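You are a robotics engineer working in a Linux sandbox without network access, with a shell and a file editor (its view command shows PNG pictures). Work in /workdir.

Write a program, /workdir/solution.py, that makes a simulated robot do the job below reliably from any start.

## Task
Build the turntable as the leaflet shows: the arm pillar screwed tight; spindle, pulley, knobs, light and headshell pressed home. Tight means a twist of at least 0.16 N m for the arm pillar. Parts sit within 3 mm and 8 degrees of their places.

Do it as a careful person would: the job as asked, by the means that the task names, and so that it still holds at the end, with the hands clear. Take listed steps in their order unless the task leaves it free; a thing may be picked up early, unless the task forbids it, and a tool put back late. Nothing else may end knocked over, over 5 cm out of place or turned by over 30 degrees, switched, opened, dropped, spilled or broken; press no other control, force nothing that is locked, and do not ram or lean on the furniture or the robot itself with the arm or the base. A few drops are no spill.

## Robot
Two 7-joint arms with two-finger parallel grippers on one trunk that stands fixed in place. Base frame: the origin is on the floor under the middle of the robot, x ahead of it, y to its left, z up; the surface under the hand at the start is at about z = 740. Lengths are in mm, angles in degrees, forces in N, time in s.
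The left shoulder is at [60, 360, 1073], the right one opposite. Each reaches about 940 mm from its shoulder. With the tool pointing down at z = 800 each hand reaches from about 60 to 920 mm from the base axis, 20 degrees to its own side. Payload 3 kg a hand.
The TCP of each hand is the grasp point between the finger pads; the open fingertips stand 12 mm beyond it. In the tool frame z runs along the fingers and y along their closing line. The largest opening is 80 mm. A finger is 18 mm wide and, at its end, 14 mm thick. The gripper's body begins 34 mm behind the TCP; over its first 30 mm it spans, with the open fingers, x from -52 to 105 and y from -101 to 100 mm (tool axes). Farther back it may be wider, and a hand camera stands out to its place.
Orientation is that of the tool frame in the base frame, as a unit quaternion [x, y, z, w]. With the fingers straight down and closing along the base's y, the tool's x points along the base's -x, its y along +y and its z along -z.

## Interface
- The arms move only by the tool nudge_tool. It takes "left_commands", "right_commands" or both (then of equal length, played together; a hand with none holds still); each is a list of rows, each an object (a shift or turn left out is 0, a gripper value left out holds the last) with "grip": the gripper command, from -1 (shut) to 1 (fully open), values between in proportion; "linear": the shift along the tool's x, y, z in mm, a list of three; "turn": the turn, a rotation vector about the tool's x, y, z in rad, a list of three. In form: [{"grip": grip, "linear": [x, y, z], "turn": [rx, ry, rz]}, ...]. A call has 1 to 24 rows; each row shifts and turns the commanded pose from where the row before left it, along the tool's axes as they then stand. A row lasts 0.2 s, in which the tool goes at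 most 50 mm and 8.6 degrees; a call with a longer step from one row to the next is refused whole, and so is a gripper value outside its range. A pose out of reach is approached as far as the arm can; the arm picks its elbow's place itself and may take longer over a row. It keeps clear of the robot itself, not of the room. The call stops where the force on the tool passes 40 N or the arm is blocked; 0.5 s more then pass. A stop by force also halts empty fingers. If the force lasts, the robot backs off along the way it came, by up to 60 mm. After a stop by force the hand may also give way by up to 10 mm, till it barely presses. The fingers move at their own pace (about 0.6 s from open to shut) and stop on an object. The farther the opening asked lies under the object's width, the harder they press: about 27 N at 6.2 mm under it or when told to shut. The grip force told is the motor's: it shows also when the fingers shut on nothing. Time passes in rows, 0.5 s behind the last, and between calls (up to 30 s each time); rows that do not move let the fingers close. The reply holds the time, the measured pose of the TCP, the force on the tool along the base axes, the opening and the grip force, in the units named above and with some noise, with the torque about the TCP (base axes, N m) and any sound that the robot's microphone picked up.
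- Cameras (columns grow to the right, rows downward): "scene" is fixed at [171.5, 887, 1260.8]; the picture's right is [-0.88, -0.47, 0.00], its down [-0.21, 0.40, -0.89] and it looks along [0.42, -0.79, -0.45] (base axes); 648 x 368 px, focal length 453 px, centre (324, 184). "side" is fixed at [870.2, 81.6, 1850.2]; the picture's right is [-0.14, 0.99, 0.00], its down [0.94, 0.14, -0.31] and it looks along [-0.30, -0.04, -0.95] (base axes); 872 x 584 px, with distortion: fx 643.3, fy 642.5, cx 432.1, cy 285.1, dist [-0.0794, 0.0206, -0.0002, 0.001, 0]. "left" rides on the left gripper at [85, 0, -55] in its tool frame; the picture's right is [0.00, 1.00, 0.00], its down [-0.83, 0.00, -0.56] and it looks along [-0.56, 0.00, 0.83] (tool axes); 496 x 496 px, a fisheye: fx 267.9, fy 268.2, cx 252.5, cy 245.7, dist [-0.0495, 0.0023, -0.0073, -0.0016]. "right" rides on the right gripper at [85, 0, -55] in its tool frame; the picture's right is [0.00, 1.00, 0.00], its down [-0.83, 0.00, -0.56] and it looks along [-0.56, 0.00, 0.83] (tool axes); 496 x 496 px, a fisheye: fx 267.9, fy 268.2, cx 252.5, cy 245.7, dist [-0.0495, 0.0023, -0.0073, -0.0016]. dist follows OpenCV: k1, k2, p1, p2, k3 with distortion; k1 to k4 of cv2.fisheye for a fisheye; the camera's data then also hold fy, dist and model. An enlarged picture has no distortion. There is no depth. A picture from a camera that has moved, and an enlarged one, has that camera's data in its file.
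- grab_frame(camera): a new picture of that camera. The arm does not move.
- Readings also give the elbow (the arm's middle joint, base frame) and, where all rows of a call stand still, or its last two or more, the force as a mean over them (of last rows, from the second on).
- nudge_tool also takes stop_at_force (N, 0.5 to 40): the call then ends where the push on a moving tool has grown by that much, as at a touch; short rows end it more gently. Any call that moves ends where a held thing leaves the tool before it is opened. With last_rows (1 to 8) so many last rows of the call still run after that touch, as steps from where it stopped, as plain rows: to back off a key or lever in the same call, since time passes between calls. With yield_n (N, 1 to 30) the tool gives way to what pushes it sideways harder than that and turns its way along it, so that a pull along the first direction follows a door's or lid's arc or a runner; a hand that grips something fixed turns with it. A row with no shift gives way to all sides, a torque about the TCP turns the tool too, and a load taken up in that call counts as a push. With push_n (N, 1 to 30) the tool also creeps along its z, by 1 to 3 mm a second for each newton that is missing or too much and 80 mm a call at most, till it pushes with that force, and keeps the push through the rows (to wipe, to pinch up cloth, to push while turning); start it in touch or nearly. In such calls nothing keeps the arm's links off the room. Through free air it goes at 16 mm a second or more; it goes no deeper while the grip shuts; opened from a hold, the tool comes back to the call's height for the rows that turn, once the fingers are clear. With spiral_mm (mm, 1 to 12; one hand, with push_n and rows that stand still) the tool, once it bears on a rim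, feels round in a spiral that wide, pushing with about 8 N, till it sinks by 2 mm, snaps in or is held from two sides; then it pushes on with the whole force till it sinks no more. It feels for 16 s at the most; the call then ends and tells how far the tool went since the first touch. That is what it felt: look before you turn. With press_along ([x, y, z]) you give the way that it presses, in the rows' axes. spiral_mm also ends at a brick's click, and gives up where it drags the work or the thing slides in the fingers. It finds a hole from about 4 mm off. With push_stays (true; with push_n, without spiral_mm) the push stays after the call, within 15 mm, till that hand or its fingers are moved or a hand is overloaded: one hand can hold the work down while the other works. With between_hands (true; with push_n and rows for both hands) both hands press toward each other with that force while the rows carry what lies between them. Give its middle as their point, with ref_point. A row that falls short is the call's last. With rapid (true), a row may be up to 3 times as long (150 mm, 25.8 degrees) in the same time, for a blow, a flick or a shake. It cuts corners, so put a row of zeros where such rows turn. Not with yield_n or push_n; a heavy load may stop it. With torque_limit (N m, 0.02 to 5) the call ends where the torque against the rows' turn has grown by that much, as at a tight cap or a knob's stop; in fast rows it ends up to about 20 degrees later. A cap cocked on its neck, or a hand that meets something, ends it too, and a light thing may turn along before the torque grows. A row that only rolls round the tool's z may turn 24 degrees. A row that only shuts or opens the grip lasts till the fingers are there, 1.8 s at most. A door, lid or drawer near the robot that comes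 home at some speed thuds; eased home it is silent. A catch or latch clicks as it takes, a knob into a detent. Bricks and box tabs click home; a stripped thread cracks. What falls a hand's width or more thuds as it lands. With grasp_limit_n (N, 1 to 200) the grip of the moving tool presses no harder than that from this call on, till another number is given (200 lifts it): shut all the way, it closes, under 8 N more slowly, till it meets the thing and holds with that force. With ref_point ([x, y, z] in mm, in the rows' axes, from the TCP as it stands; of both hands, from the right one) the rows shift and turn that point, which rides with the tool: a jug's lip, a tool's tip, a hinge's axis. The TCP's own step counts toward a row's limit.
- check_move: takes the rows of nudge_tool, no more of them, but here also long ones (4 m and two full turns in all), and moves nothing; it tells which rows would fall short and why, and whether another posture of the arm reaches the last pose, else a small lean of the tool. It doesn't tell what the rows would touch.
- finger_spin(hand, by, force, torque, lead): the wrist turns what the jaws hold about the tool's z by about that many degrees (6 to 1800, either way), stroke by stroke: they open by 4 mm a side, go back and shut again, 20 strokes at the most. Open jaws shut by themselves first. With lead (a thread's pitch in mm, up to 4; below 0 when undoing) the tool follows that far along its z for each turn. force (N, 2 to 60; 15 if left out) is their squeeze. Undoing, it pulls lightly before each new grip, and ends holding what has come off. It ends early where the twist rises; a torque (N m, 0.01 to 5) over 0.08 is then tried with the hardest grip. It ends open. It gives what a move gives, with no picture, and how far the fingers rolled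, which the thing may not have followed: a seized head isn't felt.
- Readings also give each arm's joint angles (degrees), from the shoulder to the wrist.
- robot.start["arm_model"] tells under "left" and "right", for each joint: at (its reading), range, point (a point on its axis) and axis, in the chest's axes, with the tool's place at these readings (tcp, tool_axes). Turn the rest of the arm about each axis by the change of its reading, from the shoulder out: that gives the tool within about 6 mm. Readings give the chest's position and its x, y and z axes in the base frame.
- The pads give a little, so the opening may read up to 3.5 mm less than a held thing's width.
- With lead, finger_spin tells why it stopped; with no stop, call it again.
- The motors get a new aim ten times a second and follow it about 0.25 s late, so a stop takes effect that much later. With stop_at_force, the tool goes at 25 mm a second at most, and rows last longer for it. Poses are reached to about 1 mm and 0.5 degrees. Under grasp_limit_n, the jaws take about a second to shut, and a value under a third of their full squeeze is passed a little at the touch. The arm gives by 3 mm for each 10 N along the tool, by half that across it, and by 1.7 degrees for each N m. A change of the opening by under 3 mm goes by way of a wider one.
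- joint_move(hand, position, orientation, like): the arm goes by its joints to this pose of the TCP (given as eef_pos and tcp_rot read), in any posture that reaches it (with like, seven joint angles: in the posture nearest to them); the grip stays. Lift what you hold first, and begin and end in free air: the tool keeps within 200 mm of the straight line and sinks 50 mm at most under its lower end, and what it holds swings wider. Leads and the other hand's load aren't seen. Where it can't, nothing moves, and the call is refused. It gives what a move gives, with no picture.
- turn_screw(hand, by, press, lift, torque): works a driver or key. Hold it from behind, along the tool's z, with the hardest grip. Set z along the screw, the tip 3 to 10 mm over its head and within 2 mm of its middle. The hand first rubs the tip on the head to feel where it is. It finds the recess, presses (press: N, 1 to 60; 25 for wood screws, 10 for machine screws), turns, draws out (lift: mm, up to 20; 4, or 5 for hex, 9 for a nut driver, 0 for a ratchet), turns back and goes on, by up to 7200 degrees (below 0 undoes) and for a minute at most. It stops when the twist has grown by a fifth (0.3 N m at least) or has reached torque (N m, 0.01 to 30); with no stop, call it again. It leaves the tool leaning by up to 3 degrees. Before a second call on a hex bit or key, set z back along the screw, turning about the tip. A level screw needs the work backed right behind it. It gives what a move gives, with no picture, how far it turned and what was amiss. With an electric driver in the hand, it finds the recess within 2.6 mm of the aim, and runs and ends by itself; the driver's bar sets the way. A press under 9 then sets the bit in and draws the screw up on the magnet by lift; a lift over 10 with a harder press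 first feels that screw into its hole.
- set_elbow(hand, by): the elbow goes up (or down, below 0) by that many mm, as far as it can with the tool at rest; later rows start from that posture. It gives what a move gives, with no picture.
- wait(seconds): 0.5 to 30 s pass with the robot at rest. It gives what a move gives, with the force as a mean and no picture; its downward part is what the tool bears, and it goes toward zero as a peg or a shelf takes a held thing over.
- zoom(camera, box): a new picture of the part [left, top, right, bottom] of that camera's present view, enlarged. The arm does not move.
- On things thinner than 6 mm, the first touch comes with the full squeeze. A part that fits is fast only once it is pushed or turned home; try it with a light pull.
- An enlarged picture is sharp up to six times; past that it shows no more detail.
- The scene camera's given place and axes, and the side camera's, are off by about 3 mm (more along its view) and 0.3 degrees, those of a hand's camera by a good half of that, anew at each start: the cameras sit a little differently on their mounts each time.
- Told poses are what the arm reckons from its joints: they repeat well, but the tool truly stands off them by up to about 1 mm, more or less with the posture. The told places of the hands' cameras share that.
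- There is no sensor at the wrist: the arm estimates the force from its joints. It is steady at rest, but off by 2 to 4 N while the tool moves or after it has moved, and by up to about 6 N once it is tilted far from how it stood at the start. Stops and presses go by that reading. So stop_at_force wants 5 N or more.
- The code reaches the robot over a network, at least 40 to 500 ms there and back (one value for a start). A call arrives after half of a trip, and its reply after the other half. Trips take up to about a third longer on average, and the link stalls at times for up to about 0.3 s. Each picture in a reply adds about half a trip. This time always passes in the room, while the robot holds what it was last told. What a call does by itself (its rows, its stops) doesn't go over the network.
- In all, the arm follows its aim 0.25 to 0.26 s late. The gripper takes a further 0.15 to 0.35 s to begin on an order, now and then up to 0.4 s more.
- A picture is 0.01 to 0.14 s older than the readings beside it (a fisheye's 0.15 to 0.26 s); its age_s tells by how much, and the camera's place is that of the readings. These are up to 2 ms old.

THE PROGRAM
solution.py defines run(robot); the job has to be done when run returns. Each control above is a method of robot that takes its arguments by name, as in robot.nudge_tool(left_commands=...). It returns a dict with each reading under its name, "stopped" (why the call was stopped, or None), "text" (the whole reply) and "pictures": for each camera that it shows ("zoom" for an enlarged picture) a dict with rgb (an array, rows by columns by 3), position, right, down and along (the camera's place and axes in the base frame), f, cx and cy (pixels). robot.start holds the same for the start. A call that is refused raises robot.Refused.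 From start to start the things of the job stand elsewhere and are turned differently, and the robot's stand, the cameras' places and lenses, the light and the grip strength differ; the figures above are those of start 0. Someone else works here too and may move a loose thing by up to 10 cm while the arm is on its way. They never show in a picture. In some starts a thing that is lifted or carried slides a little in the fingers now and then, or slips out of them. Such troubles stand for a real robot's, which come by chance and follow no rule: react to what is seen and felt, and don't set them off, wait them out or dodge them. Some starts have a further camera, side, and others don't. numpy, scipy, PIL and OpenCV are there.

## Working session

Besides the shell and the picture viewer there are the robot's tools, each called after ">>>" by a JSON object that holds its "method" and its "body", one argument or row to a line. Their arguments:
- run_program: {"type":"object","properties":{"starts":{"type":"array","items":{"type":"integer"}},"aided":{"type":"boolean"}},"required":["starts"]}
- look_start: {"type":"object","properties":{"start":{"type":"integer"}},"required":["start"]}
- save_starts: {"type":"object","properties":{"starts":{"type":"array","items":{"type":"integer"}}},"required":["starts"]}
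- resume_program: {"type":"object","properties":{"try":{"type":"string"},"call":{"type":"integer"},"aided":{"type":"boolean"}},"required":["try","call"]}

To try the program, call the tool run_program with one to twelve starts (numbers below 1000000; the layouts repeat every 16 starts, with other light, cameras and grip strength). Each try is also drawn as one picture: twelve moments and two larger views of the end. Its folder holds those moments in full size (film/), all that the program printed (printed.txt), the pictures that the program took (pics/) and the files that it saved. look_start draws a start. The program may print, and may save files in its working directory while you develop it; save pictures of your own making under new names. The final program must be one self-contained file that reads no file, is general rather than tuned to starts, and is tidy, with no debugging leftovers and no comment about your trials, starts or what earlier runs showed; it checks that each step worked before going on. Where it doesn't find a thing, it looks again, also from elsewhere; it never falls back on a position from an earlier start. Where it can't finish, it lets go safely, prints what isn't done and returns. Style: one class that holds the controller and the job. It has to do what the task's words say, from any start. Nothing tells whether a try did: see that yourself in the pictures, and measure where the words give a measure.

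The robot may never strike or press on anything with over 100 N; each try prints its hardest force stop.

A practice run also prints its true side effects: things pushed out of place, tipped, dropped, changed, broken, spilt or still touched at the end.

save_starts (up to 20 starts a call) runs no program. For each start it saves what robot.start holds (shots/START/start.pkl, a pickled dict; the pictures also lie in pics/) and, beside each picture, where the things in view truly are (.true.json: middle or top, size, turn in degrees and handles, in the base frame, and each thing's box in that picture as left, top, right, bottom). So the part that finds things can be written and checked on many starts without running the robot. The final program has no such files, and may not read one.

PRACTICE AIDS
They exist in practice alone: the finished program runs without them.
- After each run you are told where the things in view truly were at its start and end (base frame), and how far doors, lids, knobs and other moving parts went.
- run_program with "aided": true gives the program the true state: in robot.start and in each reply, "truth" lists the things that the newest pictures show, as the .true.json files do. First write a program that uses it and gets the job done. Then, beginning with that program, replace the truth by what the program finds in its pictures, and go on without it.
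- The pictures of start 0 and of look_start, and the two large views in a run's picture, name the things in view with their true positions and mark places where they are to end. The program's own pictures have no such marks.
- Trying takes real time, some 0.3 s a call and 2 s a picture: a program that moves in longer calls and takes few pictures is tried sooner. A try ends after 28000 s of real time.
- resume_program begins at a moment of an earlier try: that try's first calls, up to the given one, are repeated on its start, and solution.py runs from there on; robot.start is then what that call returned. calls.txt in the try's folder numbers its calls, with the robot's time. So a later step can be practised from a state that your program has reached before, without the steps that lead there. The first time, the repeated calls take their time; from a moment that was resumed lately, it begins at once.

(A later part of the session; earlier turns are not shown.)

```bash
cd /workdir; ls runs/016_start1 runs/016_start8 | head -40; cat $(find runs/016_start1 -name log.txt) | cut -c1-260
```

```text
runs/016_start1:
calls.txt
f001.jpg
f002.jpg
f003.jpg
f004.jpg
f005.jpg
f006.jpg
f007.jpg
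f008.jpg
f009.jpg
f010.jpg
f011.jpg
f012.jpg
f013.jpg
f014.jpg
f015.jpg
f016.jpg
f017.jpg
f018.jpg
f019.jpg
f020.jpg
f021.jpg
f022.jpg
f023.jpg
f024.jpg
f025.jpg
f026.jpg
f027.jpg
f028.jpg
f029.jpg
f030.jpg
f031.jpg
f032.jpg
f033.jpg
f034.jpg
f035.jpg
f036.jpg
f037.jpg
f038.jpg
#3   f1 pads: 0.97 at [658.1, 210.5, 1009.8] d [1.0, 1.4, -3.1] rot [0.0, -0.0, -0.0] 
#7   f2 pads: 0.97 at [540.8, -358.9, 1054.1] d [1.0, 0.7, -1.2] rot [-0.0, -0.0, 0.0] 
#49 SURVEY 50s [[812.0, 721.0], [819.0, -48.0]] missing [] off []
#49 INSTALL motor pulley held=False sim 60 real 137
#49   plan left cost 0.9 final True [-54.0, -0.0, 0.0] [-73.0, -0.0, -0.0] [0.0, 0.0, 13.5] [731.0, 204.0, 740.0] [641.0, -48.0, 784.0]
#53   f3 motor pulley: 0.90 at [732.1, 203.9, 740.5] d [-0.0, -0.3, 0.0] rot [-0.0, 0.0, -0.0] err [1.1, -0.1, 0.5] tilt 0
#55   f4 motor pulley: 0.91 at [732.1, 203.7, 740.6] d [0.0, -0.2, 0.1] rot [-0.1, 0.0, -0.0] err [1.1, -0.3, 0.6] tilt 0
#63   f5 motor pulley: 0.86 at [732.0, 203.7, 740.7] d [-0.1, -0.1, 0.1] rot [-0.0, 0.0, -0.0] err [1.0, -0.3, 0.7] tilt 0
#65   f6 held motor pulley: 0.78 at [732.2, 204.1, 741.1] d [0.2, 0.1, 0.0] rot [0.0, 0.1, -0.0] err [0.2, 0.1, 1.1] tilt 0
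#65 INSTALL motor pulley held=True sim 112 real 184
#69   f7 plinth wide: 0.83 at [554.8, -27.2, 784.1] d [1.1, 0.5, -0.0] rot [0.0, 0.0, -0.2] err [0.8, 0.8, 0.1] tilt 0
#69   f8 plinth near: 0.84 at [555.1, -27.2, 784.1] d [0.3, 0.1, 0.0] rot [-0.0, -0.0, -0.0] err [1.1, 0.8, 0.1] tilt 0
#70   f9 held motor pulley: 0.81 at [641.2, -48.7, 836.6] d [-0.1, 0.0, 0.1] rot [0.0, -0.1, -0.0] err [1.2, 0.3, 0.6] tilt 0
#88   nudge_tool stopped=None heard=snap  [14.8, 80.0]
#90   advance 17.0:0 15.4:-0 13.8:2 12.5:1 10.9:2 10.0:3 9.8:5 9.6:8 4.9:2 3.2:2 1.7:1 1.2:4 0.3:5 0.3:8 0.3:2 grip 14.8 31.3
#93   f10 seated motor pulley: 0.96 at [642.0, -48.4, 784.7] d [0.2, -0.5, 0.7] rot [0.1, -0.0, -0.0] err [1.0, -0.4, 0.7] tilt 0
#93 INSTALL idler wheel held=False sim 151 real 252
#93   plan left cost 5.7 final True [-6.0, 10.0, -0.0] [-90.0, 10.0, -0.0] [0.0, 0.0, 14.9] [866.0, 294.0, 740.0] [632.0, -75.0, 784.0]
#96   f11 idler wheel: 0.45 at [867.1, 294.5, 740.5] d [-0.0, 0.2, 0.0] rot [-0.1, -0.0, 0.0] err [0.1, 0.5, 0.5] tilt 0
#98   f12 idler wheel: 0.45 at [867.7, 294.6, 740.5] d [0.1, 0.1, 0.0] rot [0.0, 0.0, 0.0] err [0.7, 0.6, 0.5] tilt 0
#104   f13 idler wheel: 0.52 at [868.9, 294.2, 740.4] d [0.2, 0.1, -0.1] rot [0.0, 0.2, -0.0] err [1.9, 0.2, 0.4] tilt 0
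#106   f14 held idler wheel: 0.37 at [869.0, 295.0, 741.2] d [-0.9, 0.2, -0.0] rot [-0.0, -0.2, 0.0] err [2.0, 1.0, 1.2] tilt 2
#106 INSTALL idler wheel held=True sim 167 real 273
#110   f15 plinth wide: 0.91 at [554.5, -27.5, 784.1] d [-0.6, -0.3, -0.0] rot [0.0, 0.0, 0.0] err [0.5, 0.5, 0.1] tilt 0
#110   f16 plinth near: 0.83 at [554.5, -27.6, 784.1] d [0.1, -0.1, 0.0] rot [-0.0, 0.0, 0.0] err [0.5, 0.4, 0.1] tilt 0
#111   f17 held idler wheel: 0.41 at [632.3, -74.1, 838.9] d [0.0, 0.1, -0.3] rot [0.0, -0.5, 0.0] err [0.3, -1.1, 1.9] tilt 3
#132   advance 19.4:0 17.7:0 16.6:0 14.5:1 13.3:1 12.2:3 11.9:4 8.8:1 4.8:1 3.3:1 1.8:1 0.3:1 0.3:5 0.2:6 0.2:8 0.2:4 grip 38.8 32.1
#135   f18 seated idler wheel: 0.48 at [632.0, -74.3, 784.8] d [0.2, -0.0, -0.2] rot [-0.5, 0.1, 0.0] err [1.0, 0.7, 0.8] tilt 0
#135 INSTALL spindle held=False sim 208 real 347
#135   plan right cost 0.8 final True [34.0, 0.0, -0.0] [54.0, 0.0, 0.0] [0.0, 0.0, 43.0] [484.0, -257.0, 740.0] [595.0, -30.0, 768.0]
#140   f19 spindle: 0.41 at [483.6, -256.3, 739.8] d [-0.1, 0.0, -0.0] rot [0.0, 0.0, 0.0] err [-0.4, 0.7, -0.2] tilt 0
#142   f20 spindle: 0.48 at [483.6, -256.2, 739.7] d [-0.0, 0.1, -0.0] rot [0.2, 0.1, -0.0] err [-0.4, 0.8, -0.3] tilt 0
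#150   f21 spindle: 0.52 at [484.1, -255.6, 739.7] d [-0.0, -0.4, -0.0] rot [-0.1, 0.1, 0.0] err [0.1, 1.4, -0.3] tilt 0
#152   f22 held spindle: 0.53 at [484.2, -255.0, 739.7] d [-1.5, -0.0, -0.0] rot [0.2, 0.8, 0.0] err [0.2, 2.0, -0.3] tilt 0
#152 INSTALL spindle held=True sim 234 real 377
#156   f23 plinth wide: 0.84 at [554.0, -26.7, 784.0] d [-0.5, 1.0, -0.1] rot [-0.0, 0.0, 0.5] err [0.0, 1.3, 0.0] tilt 0
#156   f24 plinth near: 0.94 at [553.5, -26.9, 784.0] d [-0.5, -0.2, 0.0] rot [0.0, -0.0, -0.0] err [-0.5, 1.1, 0.0] tilt 0
#157   f25 held spindle: 0.70 at [594.9, -29.4, 824.0] d [-0.0, 0.0, 0.1] rot [0.0, 0.4, -0.0] err [-0.1, 2.6, -1.0] tilt 1
#181   nudge_tool stopped=None heard=snap  [48.8, 6.8]
#182   advance 21.5:0 19.7:1 18.6:1 16.7:1 15.6:1 14.5:2 13.5:5 13.5:6 10.5:4 10.1:4 8.4:5 6.8:5 5.6:6 5.2:8 4.4:10 3.9:12 3.3:13 1.0:12 -0.4:12 -0.4:5 grip 6.8 32.3
#185   f26 seated spindle: 0.48 at [594.6, -27.7, 766.7] d [-0.3, 0.0, -0.3] rot [0.3, 0.3, 0.0] err [-0.4, 2.3, -1.3] tilt 1
#185 INSTALL stylus light held=False sim 280 real 458
#185   plan right cost 4.0 final True [18.0, 5.0, -0.0] [79.0, 5.0, -0.0] [0.0, 0.0, 34.7] [780.0, -20.0, 741.0] [520.0, 58.0, 773.0]
#188   f27 stylus light: 0.75 at [779.4, -19.9, 740.7] d [0.2, 0.0, -0.0] rot [0.1, -0.1, -0.0] err [-0.6, 1.1, 0.7] tilt 0
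#190   f28 stylus light: 0.47 at [779.7, -20.2, 740.6] d [0.3, -0.3, -0.0] rot [0.0, -0.2, 0.0] err [-0.3, 0.8, 0.6] tilt 0
#198   f29 stylus light: 0.75 at [779.6, -19.5, 740.4] d [0.9, 0.2, -0.2] rot [0.0, -0.1, 0.0] err [-0.4, 1.5, 0.4] tilt 0
#200   f30 held stylus light: 0.76 at [779.6, -19.5, 740.4] d [-0.5, -0.1, 0.0] rot [0.3, -0.2, -0.0] err [-0.4, 0.5, 0.4] tilt 1
#200 INSTALL stylus light held=True sim 297 real 480
#204   f31 plinth wide: 0.82 at [554.2, -26.4, 784.0] d [0.7, 0.5, -0.1] rot [-0.0, -0.0, -0.2] err [0.2, 1.6, 0.0] tilt 0
#204   f32 plinth near: 0.98 at [553.8, -26.6, 784.0] d [-0.4, -0.2, -0.0] rot [-0.0, -0.0, 0.0] err [-0.2, 1.4, 0.0] tilt 0
#205   f33 held stylus light: 0.66 at [519.2, 58.2, 822.5] d [-0.1, 0.0, 0.3] rot [-0.0, 0.3, -0.0] err [-0.8, 1.2, 0.5] tilt 1
#223   nudge_tool stopped=None heard=snap  [48.8, 13.2]
#224   advance 16.1:0 14.2:1 13.1:0 11.7:0 10.2:2 9.2:2 7.9:4 6.8:4 5.7:4 5.0:5 4.3:8 1.7:6 0.3:7 0.3:1 grip 13.2 31.9
#227   f34 seated stylus light: 0.65 at [520.6, 59.2, 773.0] d [0.1, 0.2, 0.0] rot [0.3, 0.2, -0.0] err [-0.4, 1.2, 0.0] tilt 1
#227 INSTALL pitch knob held=False sim 335 real 556
#227   plan left cost 13.1 final True [-54.0, 15.0, 0.0] [-17.0, 15.0, -0.0] [0.0, 0.0, 16.4] [876.0, 220.0, 739.0] [480.0, 44.0, 784.0]
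#233   f35 pitch knob: 0.75 at [876.7, 219.8, 739.5] d [0.1, -0.2, 0.1] rot [-0.0, -0.0, -0.0] err [1.7, -0.2, -0.5] tilt 0
#235   f36 pitch knob: 0.72 at [876.7, 219.7, 739.7] d [-0.0, -0.1, 0.2] rot [-0.1, 0.0, -0.0] err [1.7, -0.3, -0.3] tilt 0
#243   f37 pitch knob: 0.52 at [878.4, 218.0, 739.8] d [0.2, -0.2, 0.0] rot [0.0, -0.1, 0.0] err [3.4, -2.0, -0.2] tilt 0
#245   f38 held pitch knob: 0.31 at [878.6, 218.6, 740.9] d [-1.9, 0.1, -0.0] rot [-0.0, 0.3, -0.0] err [2.6, -2.4, -0.1] tilt 0
#245 INSTALL pitch knob held=True sim 362 real 583
#249   f39 plinth wide: 0.70 at [554.6, -27.2, 784.1] d [0.9, -0.6, -0.0] rot [-0.0, 0.0, -0.2] err [0.6, 0.8, 0.1] tilt 0
#249   f40 plinth near: 0.56 at [554.6, -27.1, 784.1] d [-0.1, 0.1, 0.0] rot [0.0, 0.0, 0.0] err [0.6, 0.9, 0.1] tilt 0
#250   f41 held pitch knob: 0.64 at [480.2, 44.3, 838.1] d [0.1, 0.0, -0.9] rot [0.0, -0.6, -0.0] err [3.2, 0.3, 0.1] tilt 0
#267   nudge_tool stopped=None heard=snap  [17.8, 24.2]
#269   advance 17.6:0 16.1:-1 14.4:-0 13.0:-1 11.4:-1 10.3:1 9.9:4 9.4:5 5.9:2 4.4:1 3.2:2 1.7:2 0.6:3 -0.3:2 -0.3:7 -0.3:3 grip 17.8 32.3
#272   f42 seated pitch knob: 0.73 at [481.1, 44.0, 784.4] d [0.2, -0.0, 0.3] rot [0.1, 0.1, 0.0] err [1.1, -0.0, 0.4] tilt 0
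#272 INSTALL volume knob held=False sim 403 real 655
#272   plan left cost 1.0 final True [-46.0, -0.0, -0.0] [-66.0, 0.0, -0.0] [0.0, 0.0, 14.5] [814.0, 390.0, 740.0] [662.0, 69.0, 784.0]
#275   f43 volume knob: 0.84 at [814.2, 391.1, 740.3] d [-0.3, -0.1, 0.0] rot [0.0, 0.0, -0.0] err [-0.8, 1.1, 0.3] tilt 0
#277   f44 volume knob: 0.73 at [813.9, 391.4, 740.2] d [-0.2, 0.3, -0.1] rot [0.0, 0.0, 0.0] err [-1.1, 1.4, 0.2] tilt 0
#285   f45 volume knob: 0.72 at [815.8, 390.2, 740.2] d [-0.1, 0.3, 0.0] rot [-0.0, -0.0, 0.0] err [0.8, 0.2, 0.2] tilt 0
#287   f46 held volume knob: 0.66 at [815.4, 389.8, 740.8] d [-2.3, 0.1, -0.0] rot [0.0, -0.2, 0.0] err [0.4, -0.2, 0.8] tilt 0
#287 INSTALL volume knob held=True sim 420 real 673
#291   f47 plinth wide: 0.71 at [553.7, -27.6, 784.1] d [-0.9, -0.6, -0.0] rot [0.0, 0.0, 0.1] err [-0.3, -0.6, 0.1] tilt 0
#291   f48 plinth near: 0.91 at [553.8, -27.2, 784.0] d [0.1, 0.4, -0.0] rot [-0.0, 0.0, 0.0] err [-0.2, -0.2, 0.0] tilt 0
#292   f49 held volume knob: 0.75 at [662.7, 68.7, 836.8] d [-0.0, 0.0, -0.1] rot [-0.0, -0.4, 0.0] err [0.7, -0.3, 0.8] tilt 0
#309   nudge_tool stopped=None heard=snap  [18.0, 24.2]
#311   advance 17.6:0 16.6:-1 14.4:-0 13.6:-0 11.6:1 10.0:2 8.8:1 4.3:1 3.2:-1 1.7:1 1.3:3 -0.0:4 -0.1:6 -0.1:3 grip 18.0 31.5
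#314   f50 seated volume knob: 0.86 at [660.7, 69.8, 786.3] d [0.0, -0.1, 0.3] rot [-0.2, -0.1, -0.0] err [0.7, 0.8, 2.3] tilt 0
#314 INSTALL arm pillar held=False sim 459 real 722
#314   plan right cost 0.8 final True [10.0, 0.0, -0.0] [55.0, 0.0, 0.0] [0.0, 0.0, 20.0] [548.0, -432.0, 740.0] [464.0, -99.0, 784.0]
#319   f51 arm pillar: 0.79 at [547.7, -431.5, 739.8] d [-0.1, -0.1, -0.0] rot [0.0, -0.1, 0.0] err [0.7, 0.5, -0.2] tilt 0
#321   f52 arm pillar: 0.77 at [547.7, -431.4, 739.7] d [-0.0, 0.1, -0.0] rot [0.0, -0.1, -0.0] err [0.7, 0.6, -0.3] tilt 0
#329   f53 arm pillar: 0.66 at [547.7, -431.3, 739.8] d [-0.0, 0.1, 0.0] rot [0.1, -0.0, 0.0] err [0.7, 0.7, -0.2] tilt 0
#331   f54 held arm pillar: 0.61 at [547.7, -431.6, 739.8] d [-0.7, 0.1, -0.0] rot [-0.1, -0.1, -0.0] err [0.7, 1.4, -0.2] tilt 0
#331 INSTALL arm pillar held=True sim 483 real 742
#335   f55 plinth wide: 0.76 at [552.9, -26.1, 784.1] d [-0.9, 1.1, 0.0] rot [-0.0, -0.1, 0.2] err [-0.1, 0.9, 0.1] tilt 0
#335   f56 plinth near: 0.57 at [552.6, -26.4, 784.1] d [-0.3, -0.3, -0.0] rot [0.0, -0.0, 0.0] err [-0.4, 0.6, 0.1] tilt 0
#336   f57 held arm pillar: 0.61 at [461.3, -99.3, 836.9] d [0.1, -0.0, -0.2] rot [0.1, 1.5, -0.0] err [-0.7, 1.7, -0.1] tilt 0
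#350   advance 16.7:0 15.6:-0 13.8:-1 12.5:-1 10.6:-0 9.8:0 7.5:-0 4.3:-1 4.3:6 4.3:9 4.3:1 grip 29.0 32.2
#351   finger_spin stopped=None heard=None 1060.0 [29.0, 45.0]
#352   finger_spin stopped=the twist at the wrist rose to the torque asked for heard=None 184.0 [29.0, 44.5]
#353   finger_spin stopped=the twist at the wrist rose to the torque asked for heard=None 473.0 [29.0, 44.5]
#354   finger_spin stopped=None heard=None 891.0 [29.0, 44.5]
#355   finger_spin stopped=None heard=None 850.0 [29.0, 44.5]
#355 SETBACK the arm pillar does not get tight
#355 INSTALL arm pillar held=False sim 810 real 1268
#355 SETBACK the arm pillar is not to be seen
```

```bash
cd /workdir; ls runs/016_start1 | grep -v '^f0'; grep -n "finger_spin" runs/016_start1/calls.txt | cut -c1-400; tail -12 runs/016_start1/calls.txt | cut -c1-300; cat runs/016_start1/printed.txt; tail -12 runs/016_start1/moves.txt; echo; cat runs/016_start8/log.txt | cut -c1-240;  cat runs/016_start8/printed.txt
```

```text
calls.txt
film
film.png
log.txt
moves.txt
pics
printed.txt
solution.py
states.pkl
survey1.pkl
351:351 578.6 s finger_spin
352:352 616.2 s finger_spin
353:353 673.0 s finger_spin
354:354 748.5 s finger_spin
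355:355 810.2 s finger_spin
354 748.5 s finger_spin
355 810.2 s finger_spin
356 814.0 s nudge_tool
357 815.0 s nudge_tool
358 816.4 s nudge_tool
359 817.3 s nudge_tool
360 818.6 s nudge_tool
361 819.5 s nudge_tool
362 820.9 s nudge_tool
363 821.8 s nudge_tool
364 823.2 s nudge_tool
365 824.1 s nudge_tool
Setback: the arm pillar does not get tight.
Setback: the arm pillar is not to be seen.
Setback: the right hand did not get where it should: it fell short.
Setback: the right hand did not get where it should: it fell short.
Setback: the right hand did not get where it should: it fell short.
Setback: the right hand did not get where it should: it fell short.
Setback: the right hand did not get where it should: it fell short.
Not fitted: arm pillar, arm rest, platter, record weight, tonearm, headshell, counterweight.
right [547.0, -432.0, 760.0] [10.0, 0.0, -0.0] 27 417 [-12.0, 28.0, 3.0, 137.0, -5.0, 15.0, -14.0] 1.0 0.1
right [548.0, -431.0, 760.0] [10.0, 0.0, -0.0] 27 417 [-12.0, 28.0, 3.0, 136.0, -5.0, 16.0, -14.0] 0.5 0.1
right [548.0, -432.0, 760.0] [10.0, 0.0, -0.0] 27 418 [-12.0, 28.0, 3.0, 136.0, -5.0, 16.0, -14.0] 1.0 0.1
right [462.0, -100.0, 857.0] [55.0, -0.0, 0.0] 23 391 [8.0, 12.0, 24.0, 141.0, -10.0, 28.0, -15.0] 1.7 0.5
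right [463.0, -100.0, 856.0] [55.0, 1.0, -0.0] 23 387 [8.0, 12.0, 23.0, 142.0, -11.0, 25.0, -14.0] 1.1 0.3
right [462.0, -100.0, 820.0] [55.0, 2.0, 0.0] 23 389 [10.0, 18.0, 20.0, 142.0, -15.0, 21.0, -11.0] 0.3 0.2
right [462.0, -100.0, 820.0] [55.0, 2.0, -0.0] 23 389 [10.0, 18.0, 20.0, 142.0, -15.0, 21.0, -11.0] 0.1 0.1
right [454.0, -157.0, 1036.0] [-145.0, -1.0, 1.0] -142 390 [108.0, 99.0, -117.0, 134.0, 78.0, 114.0, 119.0] 390.2 145.5
right [454.0, -161.0, 1037.0] [-146.0, -1.0, 1.0] -142 388 [108.0, 98.0, -117.0, 134.0, 77.0, 114.0, 119.0] 385.9 146.0
right [454.0, -167.0, 1037.0] [-147.0, -0.0, 0.0] -142 389 [107.0, 99.0, -117.0, 134.0, 77.0, 115.0, 119.0] 380.3 147.0
right [454.0, -171.0, 1038.0] [-147.0, -0.0, 0.0] -142 387 [106.0, 98.0, -117.0, 135.0, 77.0, 115.0, 119.0] 376.4 147.5
right [455.0, -177.0, 1039.0] [-148.0, -1.0, -0.0] -142 386 [106.0, 99.0, -118.0, 135.0, 77.0, 116.0, 118.0] 371.1 148.4

#3   f1 pads: 0.96 at [534.2, 193.5, 1035.8] d [-1.1, -1.5, 1.6] rot [0.0, -0.0, -0.0] 
#7   f2 pads: 0.97 at [506.4, -216.5, 1094.2] d [0.3, 0.1, -1.5] rot [-0.0, -0.0, 0.0] 
#49 SURVEY 50s [[813.0, 872.0], [813.0, 110.0], [1028.0, 485.0]] missing [] off []
#49 INSTALL motor pulley held=False sim 61 real 138
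#49   plan left cost 2.3 final True [-142.0, -0.0, -0.0] [-84.0, 0.0, 0.0] [0.0, 0.0, 13.5] [675.0, 207.0, 741.0] [560.0, 30.0, 783.0]
#54   f3 motor pulley: 0.85 at [674.8, 206.3, 740.8] d [-0.3, -0.3, -0.0] rot [-0.0, 0.1, 0.0] err [-1.2, 0.3, 0.8] tilt 0
#56   f4 motor pulley: 0.87 at [675.1, 206.2, 740.7] d [-0.2, -0.1, -0.1] rot [-0.1, 0.1, 0.0] err [-0.9, 0.2, 0.7] tilt 0
#64   f5 motor pulley: 0.81 at [674.5, 205.9, 740.8] d [0.4, 0.2, 0.1] rot [-0.0, 0.1, 0.0] err [-1.5, -0.1, 0.8] tilt 0
#66   f6 held motor pulley: 0.74 at [674.6, 206.4, 741.3] d [0.2, 0.0, 0.0] rot [-0.0, -0.1, -0.0] err [-1.4, -0.6, 1.3] tilt 0
#66 INSTALL motor pulley held=True sim 115 real 187
#67 SETBACK the motor pulley has slipped from the left hand
#68   nudge_tool stopped=stopped in row 1 (left hand): the held thing left the tool; the commanded pose is now the measured one heard=None  [0.0, 80.1]
#108 SURVEY 45s [[813.0, 110.0], [813.0, 872.0], [1026.0, 606.0]] missing ['motor pulley'] off [('counterweight', [2.2, -3.4, 0.0])]
#108 INSTALL motor pulley held=False sim 173 real 322
#108 SETBACK the motor pulley is not to be seen
#149 SURVEY 53s [[813.0, 110.0], [813.0, 872.0]] missing ['motor pulley'] off []
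#149 INSTALL motor pulley held=False sim 256 real 476
#149 SETBACK the motor pulley is not to be seen
#190 SURVEY 52s [[813.0, 110.0], [812.0, 872.0]] missing ['motor pulley'] off []
#190 INSTALL motor pulley held=False sim 338 real 619
#190 SETBACK the motor pulley is not to be seen
#231 SURVEY 55s [[813.0, 110.0], [813.0, 872.0], [1026.0, 606.0]] missing ['motor pulley'] off [('counterweight', [2.3, -3.6, 0.2])]
#231 INSTALL motor pulley held=False sim 420 real 753
#231 SETBACK the motor pulley is not to be seen
Setback: the motor pulley has slipped from the left hand.
Setback: the left hand did not get where it should: stopped in row 1 (left hand): the held thing left the tool; the commanded pose is now the measured one.
Setback: the motor pulley is not to be seen.
Setback: the motor pulley is not to be seen.
Setback: the motor pulley is not to be seen.
Setback: the motor pulley is not to be seen.
Not fitted: motor pulley, idler wheel, spindle, stylus light, pitch knob, volume knob, arm pillar, arm rest, platter, record weight, tonearm, headshell, counterweight.
```

```bash
cd /workdir; grep -l finger_spin runs/*/calls.txt; grep -h -i "finger_spin\|rolled" runs/0*/log.txt runs/0*/printed.txt 2>/dev/null | cut -c1-300 | head -30; ls runs
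```

```text
runs/010_start3/calls.txt
runs/011_start3/calls.txt
runs/012_start3/calls.txt
runs/013_start3/calls.txt
runs/015_start3/calls.txt
runs/016_start1/calls.txt
#351   finger_spin stopped=None heard=None 1060.0 [29.0, 45.0]
#352   finger_spin stopped=the twist at the wrist rose to the torque asked for heard=None 184.0 [29.0, 44.5]
#353   finger_spin stopped=the twist at the wrist rose to the torque asked for heard=None 473.0 [29.0, 44.5]
#354   finger_spin stopped=None heard=None 891.0 [29.0, 44.5]
#355   finger_spin stopped=None heard=None 850.0 [29.0, 44.5]
    spin 3.5 {'stopped': None, 'time': 574.7, 'fingers rolled': 1020.0, 'strokes': 7}
   #421 finger_spin stopped=it turns too hard, or the strokes slip, at about 0.22 N m heard=None
    spin 3.2 {'stopped': 'it turns too hard, or the strokes slip, at about 0.22 N m', 'time': 600.4, 'fingers rolled': 109.0, 'strokes': 3}
002_start0
003_start0
004_start0
005_start0
006_start0
007_start11
008_start6
009_start6
010_start3
011_start3
012_start3
013_start3
014_start0
014_start12
014_start2
014_start4
014_start6
014_start9
015_start3
016_start1
016_start8
```

View /workdir/runs/016_start8/film.png

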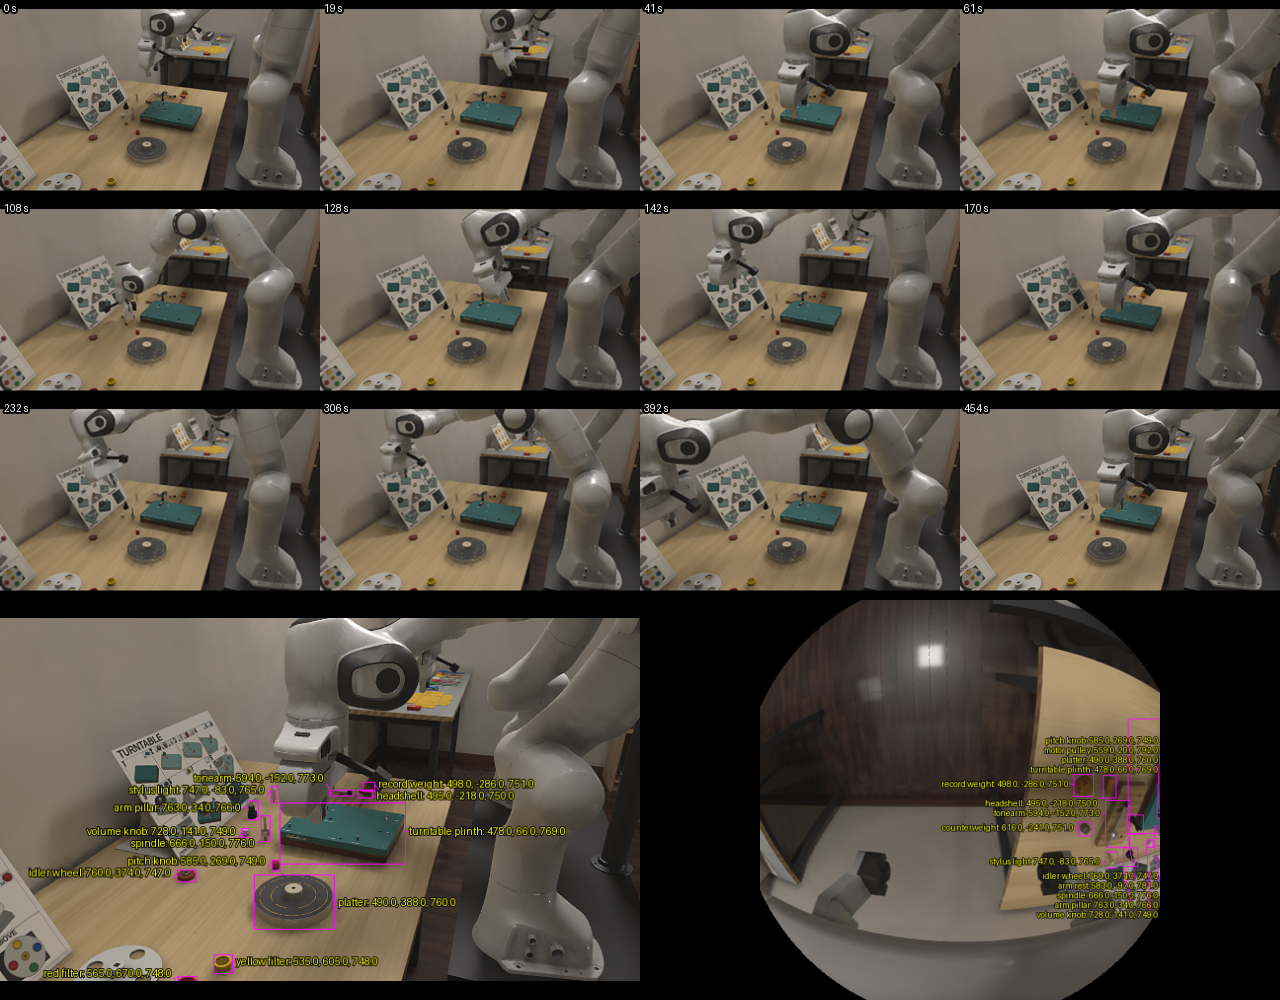

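```bash
cd /workdir; sed -n 60,72p runs/016_start8/calls.txt; sed -n 8,22p runs/016_start8/moves.txt; ls runs/016_start8/film runs/016_start1/film; cat dev/p1_geom.py
```

```text
60 110.7 s nudge_tool
61 111.6 s nudge_tool
62 112.5 s nudge_tool
63 113.4 s nudge_tool
64 113.7 s zoom
65 115.2 s nudge_tool
66 115.4 s zoom
67 121.2 s nudge_tool
68 122.1 s nudge_tool
69 127.5 s nudge_tool
70 127.7 s zoom
71 128.1 s zoom
72 131.3 s nudge_tool
left [623.0, 400.0, 1036.0] [-0.0, -25.0, -0.0] 41 602 [-2.0, 20.0, -2.0, 93.0, -1.0, 91.0, -4.0] 1.3 0.2
left [379.0, 540.0, 1034.0] [-0.0, -0.0, 0.0] 15 325 [-14.0, -31.0, -15.0, 154.0, -9.0, 56.0, -22.0] 1.5 0.3
right [372.0, -360.0, 1035.0] [0.0, -25.0, 0.0] 45 371 [2.0, -23.0, -2.0, 146.0, -1.0, 83.0, 0.0] 0.1 0.3
right [373.0, -130.0, 1035.0] [-0.0, -25.0, -0.0] 83 420 [15.0, -12.0, 15.0, 136.0, 15.0, 79.0, 23.0] 1.0 0.4
right [622.0, -130.0, 1034.0] [-0.0, -25.0, -0.0] 69 636 [12.0, 28.0, 10.0, 83.0, 4.0, 93.0, 21.0] 0.8 0.2
right [726.0, -129.0, 1035.0] [0.0, -0.0, 0.0] 64 641 [13.0, 30.0, 7.0, 81.0, -4.0, 69.0, 21.0] 1.0 0.4
right [727.0, -361.0, 1035.0] [-0.0, 0.0, 0.0] 45 602 [-2.0, 22.0, 2.0, 94.0, -1.0, 64.0, 0.0] 0.8 0.5
right [622.0, -360.0, 1034.0] [-0.0, -25.0, -0.0] 45 599 [-2.0, 20.0, 2.0, 94.0, -1.0, 90.0, 1.0] 0.5 0.2
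right [380.0, -540.0, 1037.0] [-0.0, -0.0, -0.0] 16 329 [-16.0, -30.0, -13.0, 153.0, -8.0, 57.0, -23.0] 1.9 0.4
left [678.0, 208.0, 814.0] [-142.0, -1.0, 0.0] -83 549 [17.0, 36.0, -3.0, 108.0, 3.0, 36.0, -130.0] 3.3 0.5
left [674.0, 207.0, 776.0] [-142.0, 0.0, -0.0] -83 553 [18.0, 40.0, -4.0, 107.0, 4.0, 33.0, -131.0] 1.0 0.3
left [675.0, 206.0, 776.0] [-142.0, 0.0, -0.0] -83 554 [18.0, 41.0, -4.0, 106.0, 4.0, 33.0, -131.0] 0.9 0.2
left [675.0, 206.0, 775.0] [-142.0, 0.0, -0.0] -83 555 [18.0, 41.0, -4.0, 106.0, 4.0, 33.0, -131.0] 0.9 0.3
left [676.0, 207.0, 776.0] [-142.0, 0.0, -0.0] -83 555 [18.0, 41.0, -4.0, 106.0, 4.0, 34.0, -131.0] 1.1 0.2
left [675.0, 206.0, 754.0] [-142.0, -0.0, -0.0] -83 557 [18.0, 43.0, -3.0, 106.0, 4.0, 31.0, -130.0] 0.4 0.4
runs/016_start1/film:
00_0s.png
01_25s.png
02_54s.png
03_108s.png
04_141s.png
05_176s.png
06_230s.png
07_285s.png
08_360s.png
09_449s.png
10_616s.png
11_824s.png

runs/016_start8/film:
00_0s.png
01_19s.png
02_41s.png
03_61s.png
04_108s.png
05_128s.png
06_142s.png
07_170s.png
08_232s.png
09_306s.png
10_392s.png
11_454s.png

# ---------------------------------------------------------------- poses and solids

FINGERS_DOWN = np.diag([-1.0, 1.0, -1.0])
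UP = np.array([0.0, 0.0, 1.0])
RAY_STEPS = np.r_[0.3:4:0.4, 4:30:1.2, 30:360:2.5]


def pose(position=(0, 0, 0), rotation=None):
    """A 4 x 4 pose from a position and a rotation matrix."""
    result = np.eye(4)
    result[:3, 3] = position
    if rotation is not None:
        result[:3, :3] = rotation
    return result


def turn(axis, degrees):
    """The rotation matrix of a turn about x, y or z."""
    return Rotation.from_euler(axis, degrees, degrees=True).as_matrix()


def upright(x, y, z, yaw=0.0):
    return pose((x, y, z), turn("z", yaw))


ALL_ROUND = np.array([upright(0, 0, 0, angle) for angle in range(0, 360, 8)])


def hand_pose(position, yaw, tilt=0.0, roll=0.0):
    """A hand whose camera looks along `yaw`, fingers down and then swung that way by `tilt`."""
    return pose(position, turn("z", yaw) @ turn("y", -tilt) @ turn("x", roll) @ FINGERS_DOWN)


def hand_angles(tool):
    """The yaw, tilt and roll of hand_pose."""
    return Rotation.from_matrix(tool[:3, :3] @ FINGERS_DOWN).as_euler("ZYX", degrees=True) * (1, -1, 1)


def shifted(where, offset):
    """The pose moved by an offset in the base frame."""
    return pose(where[:3, 3] + offset, where[:3, :3])


def spun(where, degrees):
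    """The pose turned about the vertical through its own origin."""
    return pose(where[:3, 3], turn("z", degrees) @ where[:3, :3])


def gap(first, second):
    """The distance and the angle between two poses."""
    step = inv(first) @ second
    return norm(step[:3, 3]), math.degrees(Rotation.from_matrix(step[:3, :3]).magnitude())


def row(step):
    """A row of nudge_tool from a step in the tool's own axes."""
    return {"linear": step[:3, 3].tolist(), "turn": Rotation.from_matrix(step[:3, :3]).as_rotvec().tolist()}


def apply(where, points):
    return np.asarray(points, float) @ where[:3, :3].T + where[:3, 3]


def yaw_of(where):
    return math.degrees(math.atan2(where[1, 0], where[0, 0]))


def lean_of(where):
    """The angle between a pose's z axis and the vertical."""
    return math.degrees(math.acos(np.clip(where[2, 2], -1, 1)))


def wrap(degrees):
    return (degrees + 180.0) % 360.0 - 180.0


def unit(vectors):
    return vectors / np.maximum(norm(vectors, axis=-1, keepdims=True), 1e-9)


def lathe(profile, at=(0, 0, 0), axis="z"):
    """A round solid from (radius, height) pairs; its axis runs along z or y through a point."""
    radius, height = np.array(profile, float).T
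    frame = pose(at, turn("x", -90) if axis == "y" else None)
    return Data(kind="lathe", frame=frame, radius=radius, height=height + 1e-6 * np.arange(len(height)))


def ring(radius, at, axis="z"):
    """A circle drawn on a face, such as the mouth of a hole."""
    return lathe([(radius, 0)], at, axis)


def box(xs, ys, zs, rounding=0.0, axis="z"):
    """A block from its three spans; its four edges along z or y may be rounded."""
    low, high = np.array([xs, ys, zs], float).T
    frame = pose((low + high) / 2, turn("x", -90) if axis == "y" else None)
    return Data(kind="box", frame=frame, half=np.abs((high - low) / 2 @ frame[:3, :3]), rounding=rounding)


def inside(solid, points, margin):
    """Which points lie deeper than the margin within a solid."""
    local = (points - solid.frame[:3, 3]) @ solid.frame[:3, :3]
    if solid.kind == "box":
        within = (np.abs(local) < solid.half - margin).all(-1)
        if solid.rounding:
            beyond = np.maximum(np.abs(local[..., :2]) - solid.half[:2] + solid.rounding, 0)
            within &= norm(beyond, axis=-1) < solid.rounding - margin
        return within
    radius = np.minimum(*(np.interp(local[..., 2] + step, solid.height, solid.radius, 0, 0)
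                          for step in (-margin, margin)))
    return np.hypot(local[..., 0], local[..., 1]) < radius - margin


def solid_edges(solid, eye, spacing):
    """Points and tangents along the creases of a solid and its outline as seen from the eye."""
    points, tangents = [np.zeros((0, 3))], [np.zeros((0, 3))]
    eye = apply(inv(solid.frame), eye)

    def line(start, end):
        length = norm(end - start)
        if length > 2:
            count = max(2, int((length - 1.5) / spacing))
            points.append(start + np.outer(np.linspace(0.75, length - 0.75, count) / length, end - start))
            tangents.append(np.tile((end - start) / length, (count, 1)))

    def arc(middle, radius, first, span):
        count = math.ceil(span * max(radius / spacing, 2))
        angle = first + span * (np.arange(count) + 0.5) / count
        points.append(middle + radius * np.c_[np.cos(angle), np.sin(angle), 0 * angle])
        tangents.append(np.c_[-np.sin(angle), np.cos(angle), 0 * angle])

    def grazing(middle, reach):
        x, y = (eye - middle)[:2]
        if abs(reach) >= math.hypot(x, y):
            return []
        angles = math.atan2(y, x) + np.array([-1, 1]) * math.acos(reach / math.hypot(x, y))
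        return np.c_[np.cos(angles), np.sin(angles), (0, 0)]

    if solid.kind == "box":
        radius, up = solid.rounding, solid.half * (0, 0, 1)
        signs = np.array([(1, 1, 0), (-1, 1, 0), (-1, -1, 0), (1, -1, 0), (1, 1, 0)])
        corners = signs * (solid.half - radius)
        for index, (corner, following) in enumerate(zip(corners, corners[1:])):
            for end in (up, -up):
                out = end + radius * (signs[index] + signs[index + 1]) / 2
                line(corner + out, following + out)
                if radius:
                    arc(corner + end, radius, index * np.pi / 2, np.pi / 2)
            for out in grazing(corner, radius) if radius else signs[[index]]:
                if (out * signs[index] >= 0).all():
                    line(corner + radius * out - up, corner + radius * out + up)
    else:
        for radius, height in zip(solid.radius, solid.height):
            arc((0, 0, height), radius, 0, 2 * np.pi)
        for r0, r1, z0, z1 in zip(solid.radius, solid.radius[1:], solid.height, solid.height[1:]):
            if z1 - z0 > 2:
                for out in grazing(0, r0 + (r1 - r0) * (eye[2] - z0) / (z1 - z0)):
                    line(r0 * out + (0, 0, z0), r1 * out + (0, 0, z1))
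    return apply(solid.frame, np.vstack(points)), np.vstack(tangents) @ solid.frame[:3, :3].T


def moved(shape, where):
    """A list of solids carried to a pose."""
    return [Data(**{**vars(solid), "frame": where @ solid.frame}) for solid in shape]


def hidden(points, eye, shape):
    """Which points have a solid between them and the eye."""
    result = np.zeros(len(points), bool)
    ways, lengths = unit(eye - points), norm(eye - points, axis=1)
    for solid in shape:
        if solid.kind == "box":
            middle, radius = solid.frame[:3, 3], norm(solid.half)
        elif len(solid.radius) > 1:
            middle = apply(solid.frame, (0, 0, (solid.height[0] + solid.height[-1]) / 2))
            radius = math.hypot(solid.radius.max(), np.ptp(solid.height) / 2)
        else:
            continue
        nearest = ((middle - points) * ways).sum(1)
        near = np.flatnonzero(~result & (norm(points + ways * nearest[:, None] - middle, axis=1) < radius))
        first = np.maximum(nearest[near] - radius, 0)
        steps = np.minimum(first[:, None] + RAY_STEPS[RAY_STEPS < 2 * radius], lengths[near, None])
        result[near] = inside(solid, points[near, None] + ways[near, None] * steps[..., None], 0.08).any(1)
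    return result


def clearance(blocks, points):
    """The least distance from a cloud of points to some blocks."""
    gaps = [norm(np.maximum(np.abs((points - b.frame[:3, 3]) @ b.frame[:3, :3]) - b.half, 0), axis=1) for b in blocks]
    return np.min(gaps, initial=999.0)


def skin(shape, spacing):
    """A cloud of points over the surfaces of a shape."""
    clouds = []
    for solid in shape:
        if solid.kind == "box":
            grid = np.meshgrid(*(np.linspace(-h, h, 2 + int(2 * h / spacing)) for h in solid.half))
            local = np.stack(grid, -1).reshape(-1, 3)
            local = local[(np.abs(local) > solid.half - 1e-6).any(1)]
        elif len(solid.radius) > 1:
            corners = np.c_[np.r_[0, solid.radius, 0], np.r_[solid.height[0], solid.height, solid.height[-1]]]
            profile = np.vstack([np.linspace(a, b, 2 + int(norm(b - a) / spacing))[1:]
                                 for a, b in zip(corners, corners[1:])])
            local = np.array([(r * math.cos(a), r * math.sin(a), z) for r, z in profile
                              for a in np.linspace(0, 2 * np.pi, 8 + int(6 * r / spacing), endpoint=False)])
        else:
            continue
        clouds.append(apply(solid.frame, local))
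    return np.vstack(clouds)
```

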